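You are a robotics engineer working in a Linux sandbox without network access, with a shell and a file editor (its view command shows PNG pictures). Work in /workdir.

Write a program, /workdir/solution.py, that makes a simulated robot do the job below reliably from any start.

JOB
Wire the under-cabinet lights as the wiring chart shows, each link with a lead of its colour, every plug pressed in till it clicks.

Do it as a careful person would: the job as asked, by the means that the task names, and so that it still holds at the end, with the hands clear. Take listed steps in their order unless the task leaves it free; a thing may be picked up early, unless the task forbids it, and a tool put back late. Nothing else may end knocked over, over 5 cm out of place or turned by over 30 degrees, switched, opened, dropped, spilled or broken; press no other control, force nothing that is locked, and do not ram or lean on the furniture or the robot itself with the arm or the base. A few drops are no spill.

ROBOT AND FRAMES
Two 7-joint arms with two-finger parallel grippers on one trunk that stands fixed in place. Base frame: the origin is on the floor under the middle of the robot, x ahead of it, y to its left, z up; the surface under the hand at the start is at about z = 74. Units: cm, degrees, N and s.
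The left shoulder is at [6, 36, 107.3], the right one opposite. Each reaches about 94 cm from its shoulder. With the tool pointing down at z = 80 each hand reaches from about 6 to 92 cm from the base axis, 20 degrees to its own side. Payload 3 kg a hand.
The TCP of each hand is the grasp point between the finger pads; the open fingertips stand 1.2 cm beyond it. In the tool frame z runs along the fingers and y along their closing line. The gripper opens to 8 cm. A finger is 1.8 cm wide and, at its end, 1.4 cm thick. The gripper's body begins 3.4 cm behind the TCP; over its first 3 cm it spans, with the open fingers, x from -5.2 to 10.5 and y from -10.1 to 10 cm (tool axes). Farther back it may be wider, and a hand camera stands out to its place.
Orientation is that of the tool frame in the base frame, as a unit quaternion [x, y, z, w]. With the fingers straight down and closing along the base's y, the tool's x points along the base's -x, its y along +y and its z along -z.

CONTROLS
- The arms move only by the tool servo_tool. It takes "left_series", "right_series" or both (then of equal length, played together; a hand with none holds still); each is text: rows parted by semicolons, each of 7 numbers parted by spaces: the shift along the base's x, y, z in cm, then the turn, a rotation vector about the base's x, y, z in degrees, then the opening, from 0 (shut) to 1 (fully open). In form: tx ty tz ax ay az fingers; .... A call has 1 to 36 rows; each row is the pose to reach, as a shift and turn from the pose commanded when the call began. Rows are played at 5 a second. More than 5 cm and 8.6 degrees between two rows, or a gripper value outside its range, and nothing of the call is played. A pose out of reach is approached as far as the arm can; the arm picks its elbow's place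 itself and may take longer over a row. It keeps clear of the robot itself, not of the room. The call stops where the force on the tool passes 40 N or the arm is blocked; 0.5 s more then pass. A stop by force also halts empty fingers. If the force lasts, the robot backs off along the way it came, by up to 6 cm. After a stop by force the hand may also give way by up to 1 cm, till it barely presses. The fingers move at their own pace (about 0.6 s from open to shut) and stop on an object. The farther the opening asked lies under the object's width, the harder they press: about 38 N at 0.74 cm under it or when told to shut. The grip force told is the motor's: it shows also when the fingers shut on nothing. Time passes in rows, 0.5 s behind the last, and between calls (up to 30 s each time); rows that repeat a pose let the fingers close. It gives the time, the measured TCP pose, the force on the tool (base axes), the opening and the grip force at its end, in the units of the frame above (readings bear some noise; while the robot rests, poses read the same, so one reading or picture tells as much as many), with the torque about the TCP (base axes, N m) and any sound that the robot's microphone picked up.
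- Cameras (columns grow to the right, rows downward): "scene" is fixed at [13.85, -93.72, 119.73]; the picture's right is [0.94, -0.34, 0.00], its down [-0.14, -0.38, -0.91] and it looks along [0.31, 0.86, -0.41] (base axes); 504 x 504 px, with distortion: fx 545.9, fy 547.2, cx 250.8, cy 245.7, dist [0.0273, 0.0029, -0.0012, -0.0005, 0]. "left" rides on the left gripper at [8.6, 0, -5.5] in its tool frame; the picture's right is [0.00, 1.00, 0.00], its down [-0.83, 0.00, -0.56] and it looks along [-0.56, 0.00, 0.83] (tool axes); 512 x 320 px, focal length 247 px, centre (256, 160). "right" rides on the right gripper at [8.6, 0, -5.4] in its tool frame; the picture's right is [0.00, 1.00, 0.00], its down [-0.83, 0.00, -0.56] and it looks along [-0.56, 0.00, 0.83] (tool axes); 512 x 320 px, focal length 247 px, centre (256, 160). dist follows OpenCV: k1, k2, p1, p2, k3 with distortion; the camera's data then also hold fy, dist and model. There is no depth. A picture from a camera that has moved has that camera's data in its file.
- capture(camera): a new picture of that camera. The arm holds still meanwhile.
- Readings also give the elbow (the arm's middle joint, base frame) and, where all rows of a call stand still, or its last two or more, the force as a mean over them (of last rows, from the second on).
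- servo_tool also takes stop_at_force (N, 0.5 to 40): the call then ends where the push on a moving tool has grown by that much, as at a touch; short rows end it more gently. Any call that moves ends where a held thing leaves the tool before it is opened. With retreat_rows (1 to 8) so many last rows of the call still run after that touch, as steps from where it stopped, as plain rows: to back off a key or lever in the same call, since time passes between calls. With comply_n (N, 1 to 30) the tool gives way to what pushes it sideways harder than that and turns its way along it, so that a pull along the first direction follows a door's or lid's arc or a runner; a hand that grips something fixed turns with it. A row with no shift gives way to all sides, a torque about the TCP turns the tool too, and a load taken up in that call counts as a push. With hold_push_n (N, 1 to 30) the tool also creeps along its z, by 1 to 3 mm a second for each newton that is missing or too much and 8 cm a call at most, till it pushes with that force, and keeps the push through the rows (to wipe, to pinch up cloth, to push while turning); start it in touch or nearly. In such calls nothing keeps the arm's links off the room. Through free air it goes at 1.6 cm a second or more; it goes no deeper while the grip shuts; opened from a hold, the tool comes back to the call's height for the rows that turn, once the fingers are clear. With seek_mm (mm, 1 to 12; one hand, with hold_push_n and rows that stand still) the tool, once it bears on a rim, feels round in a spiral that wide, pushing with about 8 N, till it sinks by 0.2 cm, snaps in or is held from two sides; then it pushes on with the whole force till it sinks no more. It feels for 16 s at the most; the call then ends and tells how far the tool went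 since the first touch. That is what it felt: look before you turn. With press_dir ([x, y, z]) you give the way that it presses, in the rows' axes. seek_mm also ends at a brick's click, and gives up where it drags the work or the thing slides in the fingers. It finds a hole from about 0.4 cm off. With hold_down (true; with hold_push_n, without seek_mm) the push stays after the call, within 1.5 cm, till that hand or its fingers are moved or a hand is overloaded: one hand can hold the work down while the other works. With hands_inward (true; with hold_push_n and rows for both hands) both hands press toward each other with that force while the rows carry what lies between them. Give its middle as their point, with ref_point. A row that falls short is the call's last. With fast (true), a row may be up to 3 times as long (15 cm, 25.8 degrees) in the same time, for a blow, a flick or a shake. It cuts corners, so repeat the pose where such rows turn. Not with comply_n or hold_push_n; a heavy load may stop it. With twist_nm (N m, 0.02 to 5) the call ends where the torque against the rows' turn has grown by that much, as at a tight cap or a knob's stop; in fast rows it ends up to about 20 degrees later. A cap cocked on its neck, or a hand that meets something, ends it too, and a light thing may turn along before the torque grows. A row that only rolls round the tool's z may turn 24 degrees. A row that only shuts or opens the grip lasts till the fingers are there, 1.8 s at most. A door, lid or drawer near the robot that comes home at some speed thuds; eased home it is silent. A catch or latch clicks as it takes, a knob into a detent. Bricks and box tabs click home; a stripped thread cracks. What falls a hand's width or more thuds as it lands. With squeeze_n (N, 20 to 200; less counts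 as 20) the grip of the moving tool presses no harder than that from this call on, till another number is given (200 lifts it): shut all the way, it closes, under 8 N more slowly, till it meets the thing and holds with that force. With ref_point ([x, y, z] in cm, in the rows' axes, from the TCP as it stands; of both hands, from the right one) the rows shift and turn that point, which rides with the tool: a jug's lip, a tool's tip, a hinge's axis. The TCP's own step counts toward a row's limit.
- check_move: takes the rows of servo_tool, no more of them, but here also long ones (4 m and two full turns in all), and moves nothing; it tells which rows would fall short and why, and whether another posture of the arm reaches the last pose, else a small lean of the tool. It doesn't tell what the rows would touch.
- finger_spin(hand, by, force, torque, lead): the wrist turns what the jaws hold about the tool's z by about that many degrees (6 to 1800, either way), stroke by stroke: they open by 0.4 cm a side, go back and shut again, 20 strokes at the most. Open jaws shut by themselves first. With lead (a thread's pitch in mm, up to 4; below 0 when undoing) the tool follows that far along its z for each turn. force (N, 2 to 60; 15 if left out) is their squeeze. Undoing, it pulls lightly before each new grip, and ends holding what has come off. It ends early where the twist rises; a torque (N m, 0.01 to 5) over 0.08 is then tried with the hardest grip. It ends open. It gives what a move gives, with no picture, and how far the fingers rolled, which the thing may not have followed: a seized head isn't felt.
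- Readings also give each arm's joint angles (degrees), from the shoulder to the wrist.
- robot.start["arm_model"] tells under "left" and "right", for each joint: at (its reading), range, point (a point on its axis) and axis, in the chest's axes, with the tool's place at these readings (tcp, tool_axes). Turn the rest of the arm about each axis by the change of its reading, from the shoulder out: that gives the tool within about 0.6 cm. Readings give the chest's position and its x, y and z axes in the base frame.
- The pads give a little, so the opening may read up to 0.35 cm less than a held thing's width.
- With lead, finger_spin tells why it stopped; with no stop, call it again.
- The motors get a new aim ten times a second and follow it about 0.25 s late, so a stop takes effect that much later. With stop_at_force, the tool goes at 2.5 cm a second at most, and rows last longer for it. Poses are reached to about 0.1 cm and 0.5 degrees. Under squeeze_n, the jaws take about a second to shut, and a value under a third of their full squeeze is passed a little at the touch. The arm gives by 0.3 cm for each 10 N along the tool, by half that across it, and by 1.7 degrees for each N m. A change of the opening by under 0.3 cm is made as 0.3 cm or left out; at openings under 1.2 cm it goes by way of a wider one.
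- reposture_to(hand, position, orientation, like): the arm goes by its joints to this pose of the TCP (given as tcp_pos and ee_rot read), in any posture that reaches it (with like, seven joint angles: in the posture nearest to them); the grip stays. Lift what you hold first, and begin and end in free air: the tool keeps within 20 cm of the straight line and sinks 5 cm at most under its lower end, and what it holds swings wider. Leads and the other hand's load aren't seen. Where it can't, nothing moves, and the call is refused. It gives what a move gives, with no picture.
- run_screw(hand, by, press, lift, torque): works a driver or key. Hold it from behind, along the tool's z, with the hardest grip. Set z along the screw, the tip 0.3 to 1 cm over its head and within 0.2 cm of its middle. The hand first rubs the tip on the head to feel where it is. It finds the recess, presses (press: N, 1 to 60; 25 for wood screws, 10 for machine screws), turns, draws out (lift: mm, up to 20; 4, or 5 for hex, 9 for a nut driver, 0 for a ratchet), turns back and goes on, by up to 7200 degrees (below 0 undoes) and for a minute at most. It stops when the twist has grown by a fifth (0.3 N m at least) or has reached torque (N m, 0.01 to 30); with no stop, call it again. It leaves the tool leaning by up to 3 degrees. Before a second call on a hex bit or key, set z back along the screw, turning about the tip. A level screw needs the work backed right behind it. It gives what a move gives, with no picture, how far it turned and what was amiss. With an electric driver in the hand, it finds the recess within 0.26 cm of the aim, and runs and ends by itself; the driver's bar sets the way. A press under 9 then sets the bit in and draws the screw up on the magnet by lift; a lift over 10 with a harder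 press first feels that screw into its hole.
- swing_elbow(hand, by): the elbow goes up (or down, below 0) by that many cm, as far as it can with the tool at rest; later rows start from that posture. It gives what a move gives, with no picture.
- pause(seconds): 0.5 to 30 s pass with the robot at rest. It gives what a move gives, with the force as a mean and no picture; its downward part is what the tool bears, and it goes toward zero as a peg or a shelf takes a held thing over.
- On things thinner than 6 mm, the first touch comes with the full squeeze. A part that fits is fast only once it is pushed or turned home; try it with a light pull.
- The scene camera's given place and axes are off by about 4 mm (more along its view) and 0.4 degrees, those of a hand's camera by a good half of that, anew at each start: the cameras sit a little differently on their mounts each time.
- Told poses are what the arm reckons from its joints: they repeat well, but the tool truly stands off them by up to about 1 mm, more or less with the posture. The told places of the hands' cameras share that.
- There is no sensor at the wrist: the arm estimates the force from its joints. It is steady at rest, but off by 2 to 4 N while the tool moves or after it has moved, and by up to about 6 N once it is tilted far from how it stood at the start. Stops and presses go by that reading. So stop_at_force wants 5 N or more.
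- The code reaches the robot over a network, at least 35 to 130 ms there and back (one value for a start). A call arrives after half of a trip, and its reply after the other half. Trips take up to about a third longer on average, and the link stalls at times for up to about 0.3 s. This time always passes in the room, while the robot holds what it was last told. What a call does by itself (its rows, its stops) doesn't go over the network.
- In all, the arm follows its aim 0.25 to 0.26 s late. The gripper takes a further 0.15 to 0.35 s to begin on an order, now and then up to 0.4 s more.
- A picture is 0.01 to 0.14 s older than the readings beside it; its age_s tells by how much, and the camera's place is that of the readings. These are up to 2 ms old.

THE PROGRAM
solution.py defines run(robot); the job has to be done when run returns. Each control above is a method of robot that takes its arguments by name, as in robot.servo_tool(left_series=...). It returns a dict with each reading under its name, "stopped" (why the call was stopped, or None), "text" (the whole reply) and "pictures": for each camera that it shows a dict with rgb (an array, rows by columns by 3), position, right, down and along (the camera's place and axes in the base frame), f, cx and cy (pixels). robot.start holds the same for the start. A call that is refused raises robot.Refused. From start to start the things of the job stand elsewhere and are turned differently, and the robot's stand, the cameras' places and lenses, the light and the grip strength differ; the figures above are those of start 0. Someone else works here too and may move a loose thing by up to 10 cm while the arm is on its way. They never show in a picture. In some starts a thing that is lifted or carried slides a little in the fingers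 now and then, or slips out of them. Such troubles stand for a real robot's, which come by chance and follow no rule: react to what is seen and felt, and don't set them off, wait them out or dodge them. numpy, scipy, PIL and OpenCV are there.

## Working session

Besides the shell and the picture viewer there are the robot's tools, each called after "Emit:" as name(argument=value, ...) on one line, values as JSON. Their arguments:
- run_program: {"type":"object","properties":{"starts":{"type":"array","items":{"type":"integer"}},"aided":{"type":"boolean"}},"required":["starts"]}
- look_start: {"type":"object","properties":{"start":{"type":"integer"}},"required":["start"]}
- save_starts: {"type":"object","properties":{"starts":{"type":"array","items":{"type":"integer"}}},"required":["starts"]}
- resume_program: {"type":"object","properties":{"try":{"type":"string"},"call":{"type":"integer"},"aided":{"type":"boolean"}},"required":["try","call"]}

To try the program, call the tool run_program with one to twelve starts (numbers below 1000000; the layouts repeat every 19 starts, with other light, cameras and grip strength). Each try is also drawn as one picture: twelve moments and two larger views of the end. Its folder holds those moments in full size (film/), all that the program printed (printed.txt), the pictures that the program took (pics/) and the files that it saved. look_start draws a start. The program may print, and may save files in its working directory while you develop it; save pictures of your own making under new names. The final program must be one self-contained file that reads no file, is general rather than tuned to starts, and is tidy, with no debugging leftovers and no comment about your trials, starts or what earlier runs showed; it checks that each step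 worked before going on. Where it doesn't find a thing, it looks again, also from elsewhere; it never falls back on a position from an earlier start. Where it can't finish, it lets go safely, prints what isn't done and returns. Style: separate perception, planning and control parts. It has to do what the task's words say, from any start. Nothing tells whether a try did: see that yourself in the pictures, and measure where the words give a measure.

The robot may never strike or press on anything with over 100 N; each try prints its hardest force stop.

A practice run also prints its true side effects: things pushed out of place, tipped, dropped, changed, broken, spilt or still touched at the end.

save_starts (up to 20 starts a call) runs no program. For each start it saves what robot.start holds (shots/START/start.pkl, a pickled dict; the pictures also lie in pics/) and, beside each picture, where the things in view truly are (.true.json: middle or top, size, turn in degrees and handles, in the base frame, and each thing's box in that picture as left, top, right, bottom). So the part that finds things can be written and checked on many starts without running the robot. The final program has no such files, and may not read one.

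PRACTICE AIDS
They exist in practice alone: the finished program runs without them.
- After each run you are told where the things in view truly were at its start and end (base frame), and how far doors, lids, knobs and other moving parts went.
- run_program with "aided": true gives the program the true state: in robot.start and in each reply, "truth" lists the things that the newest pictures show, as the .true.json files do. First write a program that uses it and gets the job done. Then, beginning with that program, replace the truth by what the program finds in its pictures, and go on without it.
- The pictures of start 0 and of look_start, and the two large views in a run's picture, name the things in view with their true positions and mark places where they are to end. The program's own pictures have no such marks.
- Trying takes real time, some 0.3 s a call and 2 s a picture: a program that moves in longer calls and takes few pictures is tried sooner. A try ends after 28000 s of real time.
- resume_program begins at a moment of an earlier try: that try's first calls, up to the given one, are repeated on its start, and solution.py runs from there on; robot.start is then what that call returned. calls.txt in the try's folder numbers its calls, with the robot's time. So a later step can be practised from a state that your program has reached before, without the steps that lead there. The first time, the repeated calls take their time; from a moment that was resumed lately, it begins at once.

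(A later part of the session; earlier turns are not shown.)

Emit:
run_program(starts=[0,1,2,3,4,5,6,7,8,9])

```text
start 0: the program ran to its end; ended at 7 s after 10 calls; force stops 0; side effects: none; picture: runs/007_start0/film.png
truly, at the start (base frame, cm): black link lead middle [31.7, 18.5, 74.3]; black barrel plug middle [37.2, 25.3, 74.6], turned -54.0 degrees; black barrel plug middle [39.8, 21.6, 74.6], turned -54.0 degrees; red link lead middle [30.0, 6.7, 74.3]; red barrel plug middle [38.6, 7.8, 74.6], turned -97.0 degrees; red barrel plug middle [38.1, 3.4, 74.6], turned -97.0 degrees; white link lead middle [31.4, -2.5, 74.3]; white barrel plug middle [39.8, -5.0, 74.6], turned -121.0 degrees; white barrel plug middle [37.5, -8.8, 74.6], turned -121.0 degrees; white link lead middle [35.5, -18.9, 74.3]; white barrel plug middle [44.0, -16.8, 74.6], turned -91.0 degrees; white barrel plug middle [43.9, -21.3, 74.6], turned -91.0 degrees; white link lead middle [34.2, -43.2, 74.3]; white barrel plug middle [43.0, -42.8, 74.6], turned -102.0 degrees; white barrel plug middle [42.0, -47.2, 74.6], turned -102.0 degrees; blue link lead middle [38.9, -32.1, 74.3]
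truly, at the end (base frame, cm): black link lead middle [31.7, 18.5, 74.3]; black barrel plug middle [37.2, 25.3, 74.6], turned -54.0 degrees; black barrel plug middle [39.8, 21.6, 74.6], turned -54.0 degrees; red link lead middle [30.0, 6.7, 74.3]; red barrel plug middle [38.6, 7.8, 74.6], turned -97.0 degrees; red barrel plug middle [38.1, 3.4, 74.6], turned -97.0 degrees; white link lead middle [31.4, -2.5, 74.3]; white barrel plug middle [39.8, -5.0, 74.6], turned -121.0 degrees; white barrel plug middle [37.5, -8.8, 74.6], turned -121.0 degrees; white link lead middle [35.5, -18.9, 74.3]; white barrel plug middle [44.0, -16.8, 74.6], turned -91.0 degrees; white barrel plug middle [43.9, -21.3, 74.6], turned -91.0 degrees; white link lead middle [34.2, -43.2, 74.3]; white barrel plug middle [43.0, -42.8, 74.6], turned -102.0 degrees; white barrel plug middle [42.0, -47.2, 74.6], turned -102.0 degrees; blue link lead middle [38.9, -32.1, 74.3]
move 5 rows stopped None t 1.8 pics []
    left [ 49.96  22.04 105.98] err [-0.04  0.04 -0.02] 0.21 F [0.8, -1.0, 0.1] w 8.01 q [12.7, 0.8, 2.2, 116.7, 6.3, 86.9, 13.2]
    right [ 49.99 -21.95 106.  ] err [-0.01  0.05  0.  ] 0.13 F [-0.8, 1.0, 0.8] w 8.01 q [7.5, 0.8, 7.5, 116.6, 6.1, 86.8, 13.5]
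move 4 rows stopped None t 3.3 pics []
    left [39.97 26.   99.02] err [-0.03  0.    0.02] 0.56 F [0.5, 0.2, 1.1] w 8.01 q [11.5, -6.7, 1.1, 137.1, 7.1, 82.6, 9.4]
    right [ 40.   -26.06  99.02] err [ 0.   -0.06  0.02] 0.45 F [-1.3, 1.2, 0.7] w 8.01 q [6.2, -6.6, 6.0, 137.0, 7.8, 82.8, 8.8]
move 7 rows stopped None t 5.3 pics []
    left [ 42.03  44.97 108.03] err [ 0.03 -0.03  0.03] 0.47 F [-0.3, -0.1, 0.6] w 8.01 q [-0.8, -32.4, -12.1, 148.1, -7.1, 64.4, -7.9]
    right [ 42.05  -3.96 104.01] err [0.05 0.04 0.01] 0.48 F [0.5, -1.9, 0.3] w 8.01 q [13.5, -15.8, 30.2, 142.0, -4.0, 41.1, 46.4]
move 7 rows stopped None t 7.4 pics []
    right [41.89 -4.04 99.  ] err [-0.11 -0.04  0.  ] 0.25 F [-0.9, 2.0, 0.3] w 8.01 q [12.4, 11.4, 22.9, 116.3, 15.1, 81.9, 29.8]

start 1: the program ran to its end; ended at 8 s after 10 calls; force stops 0; side effects: none; picture: runs/007_start1/film.png
truly, at the start (base frame, cm): black link lead middle [43.3, 40.5, 74.3]; black barrel plug middle [51.8, 38.2, 74.6], turned -120.0 degrees; black barrel plug middle [49.5, 34.3, 74.6], turned -120.0 degrees; red link lead middle [40.3, 23.2, 74.3]; red barrel plug middle [49.0, 22.8, 74.6], turned -108.0 degrees; red barrel plug middle [47.6, 18.5, 74.6], turned -108.0 degrees; white link lead middle [41.1, 3.6, 74.3]; white barrel plug middle [46.5, 10.5, 74.6], turned -53.0 degrees; white barrel plug middle [49.2, 6.9, 74.6], turned -53.0 degrees; white link lead middle [39.7, -4.8, 74.3]; white barrel plug middle [47.9, -2.3, 74.6], turned -85.0 degrees; white barrel plug middle [48.3, -6.8, 74.6], turned -85.0 degrees; white link lead middle [37.4, -27.5, 74.3]; white barrel plug middle [45.0, -23.3, 74.6], turned -76.0 degrees; white barrel plug middle [46.1, -27.7,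 74.6], turned -76.0 degrees; blue link lead middle [30.6, -11.8, 74.3]
truly, at the end (base frame, cm): black link lead middle [43.3, 40.5, 74.3]; black barrel plug middle [51.8, 38.2, 74.6], turned -120.0 degrees; black barrel plug middle [49.5, 34.3, 74.6], turned -120.0 degrees; red link lead middle [40.3, 23.2, 74.3]; red barrel plug middle [49.0, 22.8, 74.6], turned -108.0 degrees; red barrel plug middle [47.6, 18.5, 74.6], turned -108.0 degrees; white link lead middle [41.1, 3.6, 74.3]; white barrel plug middle [46.5, 10.5, 74.6], turned -53.0 degrees; white barrel plug middle [49.2, 6.9, 74.6], turned -53.0 degrees; white link lead middle [39.7, -4.8, 74.3]; white barrel plug middle [47.9, -2.3, 74.6], turned -85.0 degrees; white barrel plug middle [48.3, -6.8, 74.6], turned -85.0 degrees; white link lead middle [37.4, -27.5, 74.3]; white barrel plug middle [45.0, -23.3, 74.6], turned -76.0 degrees; white barrel plug middle [46.1, -27.7, 74.6], turned -76.0 degrees; blue link lead middle [30.6, -11.8, 74.3]
move 5 rows stopped None t 1.6 pics []
    left [ 49.98  22.02 105.95] err [-0.02  0.02 -0.05] 0.31 F [0.3, -2.6, -2.3] w 8.0 q [6.8, 0.7, 8.2, 116.9, 6.0, 86.6, 13.2]
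    right [ 49.96 -21.93 106.08] err [-0.04  0.07  0.08] 0.27 F [1.1, 1.0, 0.7] w 8.0 q [10.5, 0.8, 4.6, 116.6, 6.0, 86.9, 13.3]
move 4 rows stopped None t 3.2 pics []
    left [40.01 25.97 99.04] err [ 0.01 -0.03  0.04] 0.38 F [2.2, -0.8, -1.0] w 8.0 q [5.6, -6.2, 6.8, 136.5, 7.7, 83.4, 9.2]
    right [ 40.01 -26.09  98.92] err [ 0.01 -0.09 -0.08] 0.37 F [0.5, 0.6, 0.6] w 8.0 q [9.1, -6.3, 3.2, 136.8, 7.5, 83.0, 9.1]
move 7 rows stopped None t 5.4 pics []
    left [ 42.01  45.06 107.98] err [ 0.01  0.06 -0.02] 0.26 F [1.3, -0.5, -2.9] w 8.0 q [-5.7, -32.3, -7.9, 148.5, -4.4, 63.5, -10.4]
    right [ 42.12  -3.93 104.01] err [0.12 0.07 0.01] 0.58 F [-1.0, -0.2, 1.0] w 8.0 q [16.2, -15.3, 27.6, 141.9, -5.5, 41.2, 47.9]
move 7 rows stopped None t 7.7 pics []
    right [41.94 -4.03 99.  ] err [-0.06 -0.03  0.  ] 0.57 F [1.1, 1.0, 0.5] w 8.0 q [15.2, 11.1, 20.0, 116.4, 15.7, 81.8, 29.1]

start 2: the program ran to its end; ended at 9 s after 10 calls; force stops 0; side effects: none; picture: runs/007_start2/film.png
truly, at the start (base frame, cm): black link lead middle [33.5, 29.3, 74.3]; black barrel plug middle [42.2, 28.7, 74.6], turned -109.0 degrees; black barrel plug middle [40.7, 24.4, 74.6], turned -109.0 degrees; red link lead middle [41.1, 11.1, 74.3]; red barrel plug middle [49.2, 14.3, 74.6], turned -83.0 degrees; red barrel plug middle [49.8, 9.9, 74.6], turned -83.0 degrees; white link lead middle [40.8, 3.3, 74.3]; white barrel plug middle [49.5, 2.9, 74.6], turned -107.0 degrees; white barrel plug middle [48.2, -1.4, 74.6], turned -107.0 degrees; white link lead middle [49.1, -6.0, 74.3]; white barrel plug middle [57.5, -3.6, 74.6], turned -89.0 degrees; white barrel plug middle [57.6, -8.1, 74.6], turned -89.0 degrees; white link lead middle [39.0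, -33.4, 74.3]; white barrel plug middle [46.4, -28.6, 74.6], turned -72.0 degrees; white barrel plug middle [47.8, -32.9, 74.6], turned -72.0 degrees; blue link lead middle [36.0, -16.9, 74.3]
truly, at the end (base frame, cm): black link lead middle [33.5, 29.3, 74.3]; black barrel plug middle [42.2, 28.7, 74.6], turned -109.0 degrees; black barrel plug middle [40.7, 24.4, 74.6], turned -109.0 degrees; red link lead middle [41.1, 11.1, 74.3]; red barrel plug middle [49.2, 14.3, 74.6], turned -83.0 degrees; red barrel plug middle [49.8, 9.9, 74.6], turned -83.0 degrees; white link lead middle [40.8, 3.3, 74.3]; white barrel plug middle [49.5, 2.9, 74.6], turned -107.0 degrees; white barrel plug middle [48.2, -1.4, 74.6], turned -107.0 degrees; white link lead middle [49.1, -6.0, 74.3]; white barrel plug middle [57.5, -3.6, 74.6], turned -89.0 degrees; white barrel plug middle [57.6, -8.1, 74.6], turned -89.0 degrees; white link lead middle [39.0, -33.4, 74.3]; white barrel plug middle [46.4, -28.6, 74.6], turned -72.0 degrees; white barrel plug middle [47.8, -32.9, 74.6], turned -72.0 degrees; blue link lead middle [36.0, -16.9, 74.3]
move 4 rows stopped None t 2.1 pics []
    left [ 50.01  21.97 106.  ] err [ 0.01 -0.03  0.  ] 0.33 F [0.3, -0.2, 0.1] w 8.0 q [13.2, 0.8, 1.7, 116.7, 6.5, 86.7, 13.3]
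    right [ 50.05 -22.01 106.04] err [ 0.05 -0.01  0.04] 0.17 F [0.1, 0.6, -1.4] w 8.0 q [7.8, 0.8, 7.1, 116.7, 6.1, 86.7, 13.3]
move 4 rows stopped None t 4.5 pics []
    left [39.95 26.   98.98] err [-0.05  0.   -0.02] 0.18 F [0.8, 1.6, -0.8] w 8.0 q [11.9, -6.3, 0.7, 136.7, 6.9, 83.1, 9.5]
    right [ 40.01 -26.    98.96] err [ 0.01  0.   -0.04] 0.35 F [0.4, 0.6, 0.0] w 8.0 q [6.6, -6.3, 5.7, 136.8, 7.7, 82.9, 8.8]
move 7 rows stopped None t 7.0 pics []
    left [ 42.05  45.05 108.01] err [0.05 0.05 0.01] 0.38 F [0.8, -1.5, -0.2] w 8.0 q [-0.4, -32.7, -12.4, 148.4, -7.5, 63.8, -7.9]
    right [ 41.98  -3.96 104.03] err [-0.02  0.04  0.03] 0.17 F [1.0, -1.4, 0.5] w 8.0 q [14.2, -16.0, 29.5, 142.3, -3.9, 40.9, 46.3]
move 7 rows stopped None t 9.1 pics []
    right [41.97 -4.01 99.01] err [-0.03 -0.01  0.01] 0.35 F [0.5, 0.6, -0.3] w 8.0 q [12.9, 11.5, 22.5, 116.1, 14.9, 81.9, 29.8]

start 3: the program ran to its end; ended at 7 s after 10 calls; force stops 0; side effects: none; picture: runs/007_start3/film.png
truly, at the start (base frame, cm): black link lead middle [39.9, 33.9, 74.3]; black barrel plug middle [48.7, 33.9, 74.6], turned -105.0 degrees; black barrel plug middle [47.5, 29.5, 74.6], turned -105.0 degrees; red link lead middle [45.5, 22.7, 74.3]; red barrel plug middle [54.2, 22.7, 74.6], turned -105.0 degrees; red barrel plug middle [53.0, 18.3, 74.6], turned -105.0 degrees; white link lead middle [50.8, 8.2, 74.3]; white barrel plug middle [59.1, 10.9, 74.6], turned -87.0 degrees; white barrel plug middle [59.3, 6.4, 74.6], turned -87.0 degrees; white link lead middle [51.1, -12.1, 74.3]; white barrel plug middle [58.0, -6.8, 74.6], turned -67.0 degrees; white barrel plug middle [59.7, -10.9, 74.6], turned -67.0 degrees; white link lead middle [43.6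, -24.8, 74.3]; white barrel plug middle [52.2, -23.1, 74.6], turned -93.0 degrees; white barrel plug middle [51.9, -27.6, 74.6], turned -93.0 degrees; blue link lead middle [50.3, -21.3, 74.3]
truly, at the end (base frame, cm): black link lead middle [39.9, 33.9, 74.3]; black barrel plug middle [48.7, 33.9, 74.6], turned -105.0 degrees; black barrel plug middle [47.5, 29.5, 74.6], turned -105.0 degrees; red link lead middle [45.5, 22.7, 74.3]; red barrel plug middle [54.2, 22.7, 74.6], turned -105.0 degrees; red barrel plug middle [53.0, 18.3, 74.6], turned -105.0 degrees; white link lead middle [50.8, 8.2, 74.3]; white barrel plug middle [59.1, 10.9, 74.6], turned -87.0 degrees; white barrel plug middle [59.3, 6.4, 74.6], turned -87.0 degrees; white link lead middle [51.1, -12.1, 74.3]; white barrel plug middle [58.0, -6.8, 74.6], turned -67.0 degrees; white barrel plug middle [59.7, -10.9, 74.6], turned -67.0 degrees; white link lead middle [43.6, -24.8, 74.3]; white barrel plug middle [52.2, -23.1, 74.6], turned -93.0 degrees; white barrel plug middle [51.9, -27.6, 74.6], turned -93.0 degrees; blue link lead middle [50.3, -21.3, 74.3]
move 4 rows stopped None t 1.4 pics []
    left [ 49.96  22.04 105.99] err [-0.04  0.04 -0.01] 0.26 F [1.3, 2.3, -3.2] w 8.0 q [8.1, 0.7, 6.9, 116.8, 6.1, 86.7, 13.4]
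    right [ 50.01 -21.96 106.03] err [0.01 0.04 0.03] 0.21 F [1.3, -1.0, 2.4] w 8.0 q [7.9, 0.6, 7.1, 116.9, 6.2, 86.6, 13.4]
move 4 rows stopped None t 3.0 pics []
    left [40.03 26.01 99.03] err [0.03 0.01 0.03] 0.48 F [2.1, 1.8, -3.2] w 8.0 q [6.8, -6.4, 5.4, 136.7, 7.8, 83.1, 8.7]
    right [ 39.96 -26.07  98.96] err [-0.04 -0.07 -0.04] 0.24 F [2.0, -2.4, -1.0] w 8.0 q [6.6, -6.4, 5.7, 136.8, 7.7, 83.0, 8.9]
move 7 rows stopped None t 5.2 pics []
    left [ 41.98  45.06 107.99] err [-0.02  0.06 -0.01] 0.11 F [-1.3, 1.1, -1.0] w 8.0 q [-4.6, -32.4, -8.7, 148.5, -5.2, 63.6, -9.8]
    right [ 42.06  -4.01 104.01] err [ 0.06 -0.01  0.01] 0.47 F [0.9, -1.9, -0.3] w 8.0 q [14.1, -15.7, 29.5, 141.9, -4.0, 41.4, 46.2]
move 7 rows stopped None t 7.3 pics []
    right [41.92 -4.   99.04] err [-0.08  0.    0.04] 0.31 F [1.9, -1.0, 1.1] w 8.0 q [12.8, 11.1, 22.4, 116.5, 15.3, 81.5, 29.9]

start 4: the program ran to its end; ended at 7 s after 10 calls; force stops 0; side effects: none; picture: runs/007_start4/film.png
truly, at the start (base frame, cm): black link lead middle [51.8, 34.7, 74.3]; black barrel plug middle [60.5, 35.4, 74.6], turned -100.0 degrees; black barrel plug middle [59.7, 31.0, 74.6], turned -100.0 degrees; red link lead middle [52.3, 15.1, 74.5]; red barrel plug middle [61.0, 17.2, 74.6], turned -91.0 degrees; red barrel plug middle [60.5, 12.1, 74.7], turned -94.0 degrees; white link lead middle [53.1, 10.1, 74.3]; white barrel plug middle [61.5, 7.6, 74.6], turned -121.0 degrees; white barrel plug middle [59.1, 3.8, 74.6], turned -122.0 degrees; white link lead middle [50.7, -11.6, 74.3]; white barrel plug middle [59.4, -10.5, 74.6], turned -97.0 degrees; white barrel plug middle [58.8, -14.9, 74.6], turned -97.0 degrees; white link lead middle [44.9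, -41.8, 74.3]; white barrel plug middle [50.6, -35.2, 74.6], turned -56.0 degrees; white barrel plug middle [53.1, -39.0, 74.6], turned -56.0 degrees; blue link lead middle [50.8, -25.0, 74.3]
truly, at the end (base frame, cm): black link lead middle [51.8, 34.7, 74.3]; black barrel plug middle [60.5, 35.4, 74.6], turned -100.0 degrees; black barrel plug middle [59.7, 31.0, 74.6], turned -100.0 degrees; red link lead middle [52.3, 15.1, 74.5]; red barrel plug middle [61.0, 17.2, 74.6], turned -91.0 degrees; red barrel plug middle [60.5, 12.1, 74.7], turned -94.0 degrees; white link lead middle [53.1, 10.1, 74.3]; white barrel plug middle [61.5, 7.6, 74.6], turned -121.0 degrees; white barrel plug middle [59.1, 3.8, 74.6], turned -122.0 degrees; white link lead middle [50.7, -11.6, 74.3]; white barrel plug middle [59.4, -10.5, 74.6], turned -97.0 degrees; white barrel plug middle [58.8, -14.9, 74.6], turned -97.0 degrees; white link lead middle [44.9, -41.8, 74.3]; white barrel plug middle [50.6, -35.2, 74.6], turned -56.0 degrees; white barrel plug middle [53.1, -39.0, 74.6], turned -56.0 degrees; blue link lead middle [50.8, -25.0, 74.3]
move 4 rows stopped None t 1.5 pics []
    left [ 50.05  21.98 105.98] err [ 0.05 -0.02 -0.02] 0.26 F [-0.6, -1.1, -1.2] w 8.0 q [7.9, 0.7, 7.0, 116.8, 6.4, 86.7, 13.2]
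    right [ 49.99 -22.03 105.97] err [-0.01 -0.03 -0.03] 0.13 F [-0.2, 0.8, 0.4] w 8.0 q [8.2, 0.7, 6.7, 116.9, 6.3, 86.6, 13.1]
move 4 rows stopped None t 3.1 pics []
    left [39.89 26.05 98.93] err [-0.11  0.05 -0.07] 0.4 F [-2.1, -1.2, -0.8] w 8.0 q [6.8, -6.6, 5.8, 137.0, 7.3, 82.9, 9.4]
    right [ 39.97 -25.97  99.05] err [-0.03  0.03  0.05] 0.13 F [-0.2, -0.5, 0.4] w 8.0 q [7.1, -6.5, 5.5, 136.8, 7.5, 83.0, 9.1]
move 7 rows stopped None t 5.2 pics []
    left [ 42.08  45.   108.09] err [0.08 0.   0.09] 0.58 F [-0.9, -0.4, -0.8] w 8.0 q [-4.6, -32.0, -8.7, 147.9, -5.1, 64.3, -10.1]
    right [ 42.05  -3.99 104.  ] err [0.05 0.01 0.  ] 0.24 F [0.6, -0.8, 0.4] w 8.0 q [14.4, -15.8, 29.3, 142.2, -4.0, 40.9, 46.4]
move 7 rows stopped None t 7.3 pics []
    right [41.94 -4.02 99.01] err [-0.06 -0.02  0.01] 0.29 F [0.8, 1.2, 0.3] w 8.0 q [13.2, 11.2, 22.2, 116.4, 15.0, 81.7, 29.8]

start 5: the program ran to its end; ended at 7 s after 10 calls; force stops 0; side effects: none; picture: runs/007_start5/film.png
truly, at the start (base frame, cm): black link lead middle [35.6, 27.0, 74.3]; black barrel plug middle [43.4, 31.1, 74.6], turned -77.0 degrees; black barrel plug middle [44.4, 26.7, 74.6], turned -77.0 degrees; red link lead middle [40.2, 11.7, 74.3]; red barrel plug middle [47.6, 16.2, 74.6], turned -74.0 degrees; red barrel plug middle [48.9, 11.8, 74.6], turned -74.0 degrees; white link lead middle [42.8, 3.8, 74.3]; white barrel plug middle [51.5, 4.5, 74.6], turned -100.0 degrees; white barrel plug middle [50.7, 0.1, 74.6], turned -100.0 degrees; white link lead middle [37.4, -10.8, 74.3]; white barrel plug middle [45.2, -6.7, 74.6], turned -77.0 degrees; white barrel plug middle [46.2, -11.1, 74.6], turned -77.0 degrees; white link lead middle [39.1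, -37.2, 74.3]; white barrel plug middle [47.8, -37.7, 74.6], turned -108.0 degrees; white barrel plug middle [46.4, -42.0, 74.6], turned -108.0 degrees; blue link lead middle [43.6, -24.2, 74.3]
truly, at the end (base frame, cm): black link lead middle [35.6, 27.0, 74.3]; black barrel plug middle [43.4, 31.1, 74.6], turned -77.0 degrees; black barrel plug middle [44.4, 26.7, 74.6], turned -77.0 degrees; red link lead middle [40.2, 11.7, 74.3]; red barrel plug middle [47.6, 16.2, 74.6], turned -74.0 degrees; red barrel plug middle [48.9, 11.8, 74.6], turned -74.0 degrees; white link lead middle [42.8, 3.8, 74.3]; white barrel plug middle [51.5, 4.5, 74.6], turned -100.0 degrees; white barrel plug middle [50.7, 0.1, 74.6], turned -100.0 degrees; white link lead middle [37.4, -10.8, 74.3]; white barrel plug middle [45.2, -6.7, 74.6], turned -77.0 degrees; white barrel plug middle [46.2, -11.1, 74.6], turned -77.0 degrees; white link lead middle [39.1, -37.2, 74.3]; white barrel plug middle [47.8, -37.7, 74.6], turned -108.0 degrees; white barrel plug middle [46.4, -42.0, 74.6], turned -108.0 degrees; blue link lead middle [43.6, -24.2, 74.3]
move 4 rows stopped None t 1.4 pics []
    left [ 49.97  22.01 105.97] err [-0.03  0.01 -0.03] 0.17 F [-0.6, -2.1, 0.2] w 8.0 q [11.7, 0.6, 3.3, 116.9, 6.3, 86.7, 13.2]
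    right [ 50.05 -21.96 106.05] err [0.05 0.04 0.05] 0.24 F [1.4, -1.6, 2.5] w 8.0 q [7.8, 0.7, 7.3, 116.7, 6.0, 86.7, 13.5]
move 4 rows stopped None t 2.8 pics []
    left [40.   26.   98.98] err [ 0.    0.   -0.02] 0.17 F [1.4, -1.4, 0.3] w 8.0 q [10.4, -6.4, 2.1, 136.8, 7.2, 82.9, 9.3]
    right [ 39.97 -26.08  98.97] err [-0.03 -0.08 -0.03] 0.45 F [1.8, -1.1, 2.9] w 8.0 q [6.5, -6.3, 5.8, 136.7, 7.7, 83.3, 8.8]
move 7 rows stopped None t 4.9 pics []
    left [ 42.02  45.02 108.02] err [0.02 0.02 0.02] 0.32 F [1.6, -2.4, 0.5] w 8.0 q [-1.7, -32.5, -11.3, 148.3, -6.9, 64.0, -8.2]
    right [ 41.97  -3.99 103.96] err [-0.03  0.01 -0.04] 0.52 F [-0.5, 0.0, 0.7] w 8.0 q [13.7, -15.9, 30.1, 142.3, -4.3, 40.9, 46.8]
move 7 rows stopped None t 7.0 pics []
    right [42.02 -3.94 98.96] err [ 0.02  0.06 -0.04] 0.52 F [1.8, -1.4, 2.0] w 8.0 q [12.7, 11.5, 22.7, 116.2, 15.1, 81.6, 29.7]

start 6: the program ran to its end; ended at 10 s after 10 calls; force stops 0; side effects: none; picture: runs/007_start6/film.png
truly, at the start (base frame, cm): black link lead middle [27.3, 38.7, 74.3]; black barrel plug middle [34.5, 43.6, 74.6], turned -70.0 degrees; black barrel plug middle [36.0, 39.5, 74.6], turned -70.0 degrees; red link lead middle [38.2, 35.9, 74.3]; red barrel plug middle [46.6, 38.8, 74.6], turned -85.0 degrees; red barrel plug middle [46.7, 34.3, 74.6], turned -86.0 degrees; white link lead middle [36.8, 23.6, 74.3]; white barrel plug middle [45.4, 24.8, 74.6], turned -97.0 degrees; white barrel plug middle [44.9, 20.3, 74.6], turned -97.0 degrees; white link lead middle [39.2, 7.4, 74.3]; white barrel plug middle [47.6, 9.6, 74.6], turned -90.0 degrees; white barrel plug middle [47.6, 5.1, 74.6], turned -90.0 degrees; white link lead middle [34.1, -28.5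, 74.3]; white barrel plug middle [39.9, -22.0, 74.6], turned -57.0 degrees; white barrel plug middle [42.4, -25.7, 74.6], turned -57.0 degrees; blue link lead middle [34.4, -2.5, 74.3]
truly, at the end (base frame, cm): black link lead middle [27.3, 38.7, 74.3]; black barrel plug middle [34.5, 43.6, 74.6], turned -70.0 degrees; black barrel plug middle [36.0, 39.5, 74.6], turned -70.0 degrees; red link lead middle [38.2, 35.9, 74.3]; red barrel plug middle [46.6, 38.8, 74.6], turned -85.0 degrees; red barrel plug middle [46.7, 34.3, 74.6], turned -86.0 degrees; white link lead middle [36.8, 23.6, 74.3]; white barrel plug middle [45.4, 24.8, 74.6], turned -97.0 degrees; white barrel plug middle [44.9, 20.3, 74.6], turned -97.0 degrees; white link lead middle [39.2, 7.4, 74.3]; white barrel plug middle [47.6, 9.6, 74.6], turned -90.0 degrees; white barrel plug middle [47.6, 5.1, 74.6], turned -90.0 degrees; white link lead middle [34.1, -28.5, 74.3]; white barrel plug middle [39.9, -22.0, 74.6], turned -57.0 degrees; white barrel plug middle [42.4, -25.7, 74.6], turned -57.0 degrees; blue link lead middle [34.4, -2.5, 74.3]
move 6 rows stopped None t 2.6 pics []
    left [ 50.01  22.09 106.  ] err [0.01 0.09 0.  ] 0.24 F [-0.5, -1.7, -0.7] w 8.0 q [3.6, 0.9, 11.2, 116.6, 6.2, 87.0, 13.0]
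    right [ 49.97 -21.9  106.01] err [-0.03  0.1   0.01] 0.33 F [0.7, 0.2, -0.9] w 8.0 q [21.1, 0.6, -6.1, 116.9, 6.3, 86.5, 13.2]
move 4 rows stopped None t 5.0 pics []
    left [40.08 25.88 99.01] err [ 0.08 -0.12  0.01] 0.38 F [-0.7, -1.0, -0.9] w 8.0 q [2.8, -6.4, 9.9, 136.6, 7.7, 82.9, 8.8]
    right [ 40.04 -26.13  99.  ] err [ 0.04 -0.13  0.  ] 0.32 F [0.2, 0.1, 0.3] w 8.0 q [19.5, -6.2, -7.0, 136.6, 6.4, 83.2, 9.9]
move 7 rows stopped None t 7.3 pics []
    left [ 41.98  45.07 108.08] err [-0.02  0.07  0.08] 0.34 F [-0.9, -0.1, -0.4] w 8.0 q [-8.1, -32.0, -5.5, 148.2, -3.3, 64.0, -11.4]
    right [ 42.01  -3.99 103.99] err [ 0.01  0.01 -0.01] 0.18 F [-0.8, -1.1, 1.3] w 8.0 q [26.1, -14.4, 17.7, 142.1, -9.2, 41.3, 50.2]
move 7 rows stopped None t 9.5 pics []
    right [42.05 -3.94 99.03] err [0.05 0.06 0.03] 0.42 F [0.4, -1.5, 0.0] w 8.0 q [24.5, 10.9, 10.2, 115.9, 17.3, 82.4, 28.4]

start 7: the program ran to its end; ended at 8 s after 10 calls; force stops 0; side effects: none; picture: runs/007_start7/film.png
truly, at the start (base frame, cm): black link lead middle [40.3, 30.7, 74.3]; black barrel plug middle [47.4, 35.8, 74.6], turned -69.0 degrees; black barrel plug middle [49.0, 31.6, 74.6], turned -69.0 degrees; red link lead middle [47.8, 27.5, 74.3]; red barrel plug middle [56.4, 29.8, 74.6], turned -95.0 degrees; red barrel plug middle [56.0, 25.3, 74.6], turned -95.0 degrees; white link lead middle [43.1, 13.6, 74.3]; white barrel plug middle [51.8, 12.5, 74.6], turned -112.0 degrees; white barrel plug middle [50.0, 8.3, 74.6], turned -112.0 degrees; white link lead middle [48.3, -0.8, 74.3]; white barrel plug middle [55.8, 3.7, 74.6], turned -74.0 degrees; white barrel plug middle [57.1, -0.7, 74.6], turned -74.0 degrees; white link lead middle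 [45.3, -27.2, 74.3]; white barrel plug middle [53.5, -24.1, 74.6], turned -84.0 degrees; white barrel plug middle [54.0, -28.6, 74.6], turned -84.0 degrees; blue link lead middle [44.3, -14.4, 74.3]
truly, at the end (base frame, cm): black link lead middle [40.3, 30.7, 74.3]; black barrel plug middle [47.4, 35.8, 74.6], turned -69.0 degrees; black barrel plug middle [49.0, 31.6, 74.6], turned -69.0 degrees; red link lead middle [47.8, 27.5, 74.3]; red barrel plug middle [56.4, 29.8, 74.6], turned -95.0 degrees; red barrel plug middle [56.0, 25.3, 74.6], turned -95.0 degrees; white link lead middle [43.1, 13.6, 74.3]; white barrel plug middle [51.8, 12.5, 74.6], turned -112.0 degrees; white barrel plug middle [50.0, 8.3, 74.6], turned -112.0 degrees; white link lead middle [48.3, -0.8, 74.3]; white barrel plug middle [55.8, 3.7, 74.6], turned -74.0 degrees; white barrel plug middle [57.1, -0.7, 74.6], turned -74.0 degrees; white link lead middle [45.3, -27.2, 74.3]; white barrel plug middle [53.5, -24.1, 74.6], turned -84.0 degrees; white barrel plug middle [54.0, -28.6, 74.6], turned -84.0 degrees; blue link lead middle [44.3, -14.4, 74.3]
move 4 rows stopped None t 1.5 pics []
    left [ 49.96  22.   106.03] err [-0.04  0.    0.03] 0.26 F [1.3, 0.7, 0.2] w 8.0 q [9.9, 0.7, 5.0, 116.7, 6.1, 86.9, 13.5]
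    right [ 50.   -21.98 106.  ] err [0.   0.02 0.  ] 0.17 F [-0.6, 0.9, -1.0] w 8.0 q [10.0, 0.7, 4.9, 116.7, 6.3, 86.7, 13.1]
move 4 rows stopped None t 3.1 pics []
    left [40.02 26.03 99.  ] err [0.02 0.03 0.  ] 0.21 F [1.8, -0.5, 0.9] w 8.0 q [8.7, -6.5, 3.8, 136.9, 7.4, 82.8, 9.1]
    right [ 40.02 -25.98  98.97] err [ 0.02  0.02 -0.03] 0.41 F [-1.0, 1.7, -2.0] w 8.0 q [8.8, -6.3, 3.7, 136.7, 7.2, 83.1, 9.7]
move 7 rows stopped None t 5.4 pics []
    left [ 42.06  44.98 107.97] err [ 0.06 -0.02 -0.03] 0.57 F [0.8, -0.5, -0.7] w 8.0 q [-3.1, -32.1, -10.0, 148.1, -6.0, 64.2, -9.2]
    right [ 42.07  -4.1  104.02] err [ 0.07 -0.1   0.02] 0.31 F [1.1, 0.6, -1.6] w 8.0 q [16.2, -15.6, 27.4, 142.2, -4.6, 41.0, 46.4]
move 7 rows stopped None t 7.5 pics []
    right [41.86 -3.92 99.09] err [-0.14  0.08  0.09] 0.14 F [-0.5, -0.4, -1.7] w 8.0 q [15.0, 11.2, 20.3, 116.1, 15.5, 82.0, 29.7]

start 8: the program ran to its end; ended at 7 s after 10 calls; force stops 0; side effects: none; picture: runs/007_start8/film.png
truly, at the start (base frame, cm): black link lead middle [31.8, 35.8, 74.3]; black barrel plug middle [40.3, 37.4, 74.6], turned -94.0 degrees; black barrel plug middle [40.0, 32.9, 74.6], turned -94.0 degrees; red link lead middle [31.7, 19.3, 74.3]; red barrel plug middle [39.7, 22.7, 74.6], turned -82.0 degrees; red barrel plug middle [40.3, 18.2, 74.6], turned -82.0 degrees; white link lead middle [30.5, 8.4, 74.3]; white barrel plug middle [37.4, 13.7, 74.6], turned -67.0 degrees; white barrel plug middle [39.2, 9.5, 74.6], turned -68.0 degrees; white link lead middle [34.1, 2.1, 74.3]; white barrel plug middle [42.8, 3.3, 74.6], turned -96.0 degrees; white barrel plug middle [42.1, -1.2, 74.6], turned -96.0 degrees; white link lead middle [38.0, -33.5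, 74.3]; white barrel plug middle [43.5, -26.7, 74.6], turned -54.0 degrees; white barrel plug middle [46.1, -30.3, 74.6], turned -54.0 degrees; blue link lead middle [32.9, -16.8, 74.3]
truly, at the end (base frame, cm): black link lead middle [31.8, 35.8, 74.3]; black barrel plug middle [40.3, 37.4, 74.6], turned -94.0 degrees; black barrel plug middle [40.0, 32.9, 74.6], turned -94.0 degrees; red link lead middle [31.7, 19.3, 74.3]; red barrel plug middle [39.7, 22.7, 74.6], turned -82.0 degrees; red barrel plug middle [40.3, 18.2, 74.6], turned -82.0 degrees; white link lead middle [30.5, 8.4, 74.3]; white barrel plug middle [37.4, 13.7, 74.6], turned -67.0 degrees; white barrel plug middle [39.2, 9.5, 74.6], turned -68.0 degrees; white link lead middle [34.1, 2.1, 74.3]; white barrel plug middle [42.8, 3.3, 74.6], turned -96.0 degrees; white barrel plug middle [42.1, -1.2, 74.6], turned -96.0 degrees; white link lead middle [38.0, -33.5, 74.3]; white barrel plug middle [43.5, -26.7, 74.6], turned -54.0 degrees; white barrel plug middle [46.1, -30.3, 74.6], turned -54.0 degrees; blue link lead middle [32.9, -16.8, 74.3]
move 5 rows stopped None t 1.6 pics []
    left [ 49.95  21.96 105.97] err [-0.05 -0.04 -0.03] 0.13 F [-1.3, -1.3, -0.2] w 8.01 q [7.0, 0.8, 8.0, 116.7, 6.1, 86.8, 13.4]
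    right [ 49.96 -22.   106.01] err [-0.04  0.    0.01] 0.27 F [-1.1, 0.1, -0.8] w 8.01 q [10.5, 0.8, 4.4, 116.7, 6.3, 86.8, 13.0]
move 4 rows stopped None t 3.0 pics []
    left [40.07 26.08 99.03] err [0.07 0.08 0.03] 0.47 F [0.9, -1.5, 3.5] w 8.01 q [5.8, -6.6, 6.5, 136.8, 7.6, 82.8, 8.7]
    right [ 40.03 -26.02  99.04] err [ 0.03 -0.02  0.04] 0.21 F [0.1, 0.9, -1.4] w 8.01 q [9.3, -6.4, 3.2, 136.7, 7.3, 83.0, 9.5]
move 7 rows stopped None t 5.1 pics []
    left [ 42.    45.02 108.02] err [0.   0.02 0.02] 0.58 F [1.0, -1.2, -1.4] w 8.01 q [-5.4, -31.9, -7.9, 148.0, -4.6, 64.3, -10.1]
    right [ 41.97  -3.94 104.03] err [-0.03  0.06  0.03] 0.37 F [0.8, -2.1, -2.1] w 8.01 q [16.6, -15.5, 27.2, 142.2, -5.1, 41.0, 47.4]
move 7 rows stopped None t 7.2 pics []
    right [42.05 -4.06 99.  ] err [ 0.05 -0.06  0.  ] 0.37 F [-1.5, 0.5, -0.9] w 8.01 q [15.2, 11.4, 19.9, 116.0, 15.3, 82.2, 29.4]

start 9: the program ran to its end; ended at 7 s after 10 calls; force stops 0; side effects: none; picture: runs/007_start9/film.png
truly, at the start (base frame, cm): black link lead middle [34.9, 44.7, 74.3]; black barrel plug middle [43.6, 44.1, 74.6], turned -109.0 degrees; black barrel plug middle [42.1, 39.8, 74.6], turned -109.0 degrees; red link lead middle [30.9, 25.2, 74.3]; red barrel plug middle [39.6, 25.1, 74.6], turned -105.0 degrees; red barrel plug middle [38.4, 20.8, 74.6], turned -105.0 degrees; white link lead middle [37.7, 11.7, 74.3]; white barrel plug middle [45.3, 16.0, 74.6], turned -75.0 degrees; white barrel plug middle [46.4, 11.7, 74.6], turned -75.0 degrees; white link lead middle [32.2, 0.6, 74.3]; white barrel plug middle [39.4, 5.6, 74.6], turned -70.0 degrees; white barrel plug middle [40.9, 1.4, 74.6], turned -70.0 degrees; white link lead middle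 [26.6, -31.2, 74.3]; white barrel plug middle [32.8, -25.1, 74.6], turned -60.0 degrees; white barrel plug middle [35.1, -28.9, 74.6], turned -60.0 degrees; blue link lead middle [34.5, -17.5, 74.3]
truly, at the end (base frame, cm): black link lead middle [34.9, 44.7, 74.3]; black barrel plug middle [43.6, 44.1, 74.6], turned -109.0 degrees; black barrel plug middle [42.1, 39.8, 74.6], turned -109.0 degrees; red link lead middle [30.9, 25.2, 74.3]; red barrel plug middle [39.6, 25.1, 74.6], turned -105.0 degrees; red barrel plug middle [38.4, 20.8, 74.6], turned -105.0 degrees; white link lead middle [37.7, 11.7, 74.3]; white barrel plug middle [45.3, 16.0, 74.6], turned -75.0 degrees; white barrel plug middle [46.4, 11.7, 74.6], turned -75.0 degrees; white link lead middle [32.2, 0.6, 74.3]; white barrel plug middle [39.4, 5.6, 74.6], turned -70.0 degrees; white barrel plug middle [40.9, 1.4, 74.6], turned -70.0 degrees; white link lead middle [26.6, -31.2, 74.3]; white barrel plug middle [32.8, -25.1, 74.6], turned -60.0 degrees; white barrel plug middle [35.1, -28.9, 74.6], turned -60.0 degrees; blue link lead middle [34.5, -17.5, 74.3]
move 4 rows stopped None t 1.4 pics []
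    left [ 50.02  21.98 105.98] err [ 0.02 -0.02 -0.02] 0.21 F [-0.6, 1.2, -1.1] w 7.99 q [7.6, 1.0, 7.3, 116.5, 6.2, 87.0, 13.4]
    right [ 50.02 -21.98 106.06] err [0.02 0.02 0.06] 0.26 F [1.8, -0.7, -1.1] w 7.99 q [12.1, 0.7, 2.8, 116.8, 6.2, 86.7, 13.1]
move 4 rows stopped None t 2.9 pics []
    left [39.95 26.02 99.06] err [-0.05  0.02  0.06] 0.58 F [1.2, 0.5, 0.9] w 7.99 q [6.4, -6.9, 6.0, 137.2, 7.7, 82.6, 8.9]
    right [ 40.01 -26.02  98.95] err [ 0.01 -0.02 -0.05] 0.13 F [2.5, 0.4, 0.4] w 7.99 q [10.8, -6.4, 1.7, 136.8, 7.2, 82.8, 9.6]
move 7 rows stopped None t 5.0 pics []
    left [ 41.99  45.03 107.94] err [-0.01  0.03 -0.06] 0.36 F [0.7, 0.6, 0.4] w 7.99 q [-4.9, -32.1, -8.4, 148.2, -5.0, 64.0, -9.9]
    right [ 42.05  -4.02 103.97] err [ 0.05 -0.02 -0.03] 0.55 F [-0.5, -0.9, -1.2] w 7.99 q [18.0, -15.1, 25.6, 142.0, -5.7, 41.3, 47.6]
move 7 rows stopped None t 7.1 pics []
    right [41.88 -3.95 99.08] err [-0.12  0.05  0.08] 0.46 F [2.6, -0.7, 0.6] w 7.99 q [16.8, 10.7, 18.4, 116.6, 16.1, 81.5, 29.4]
```

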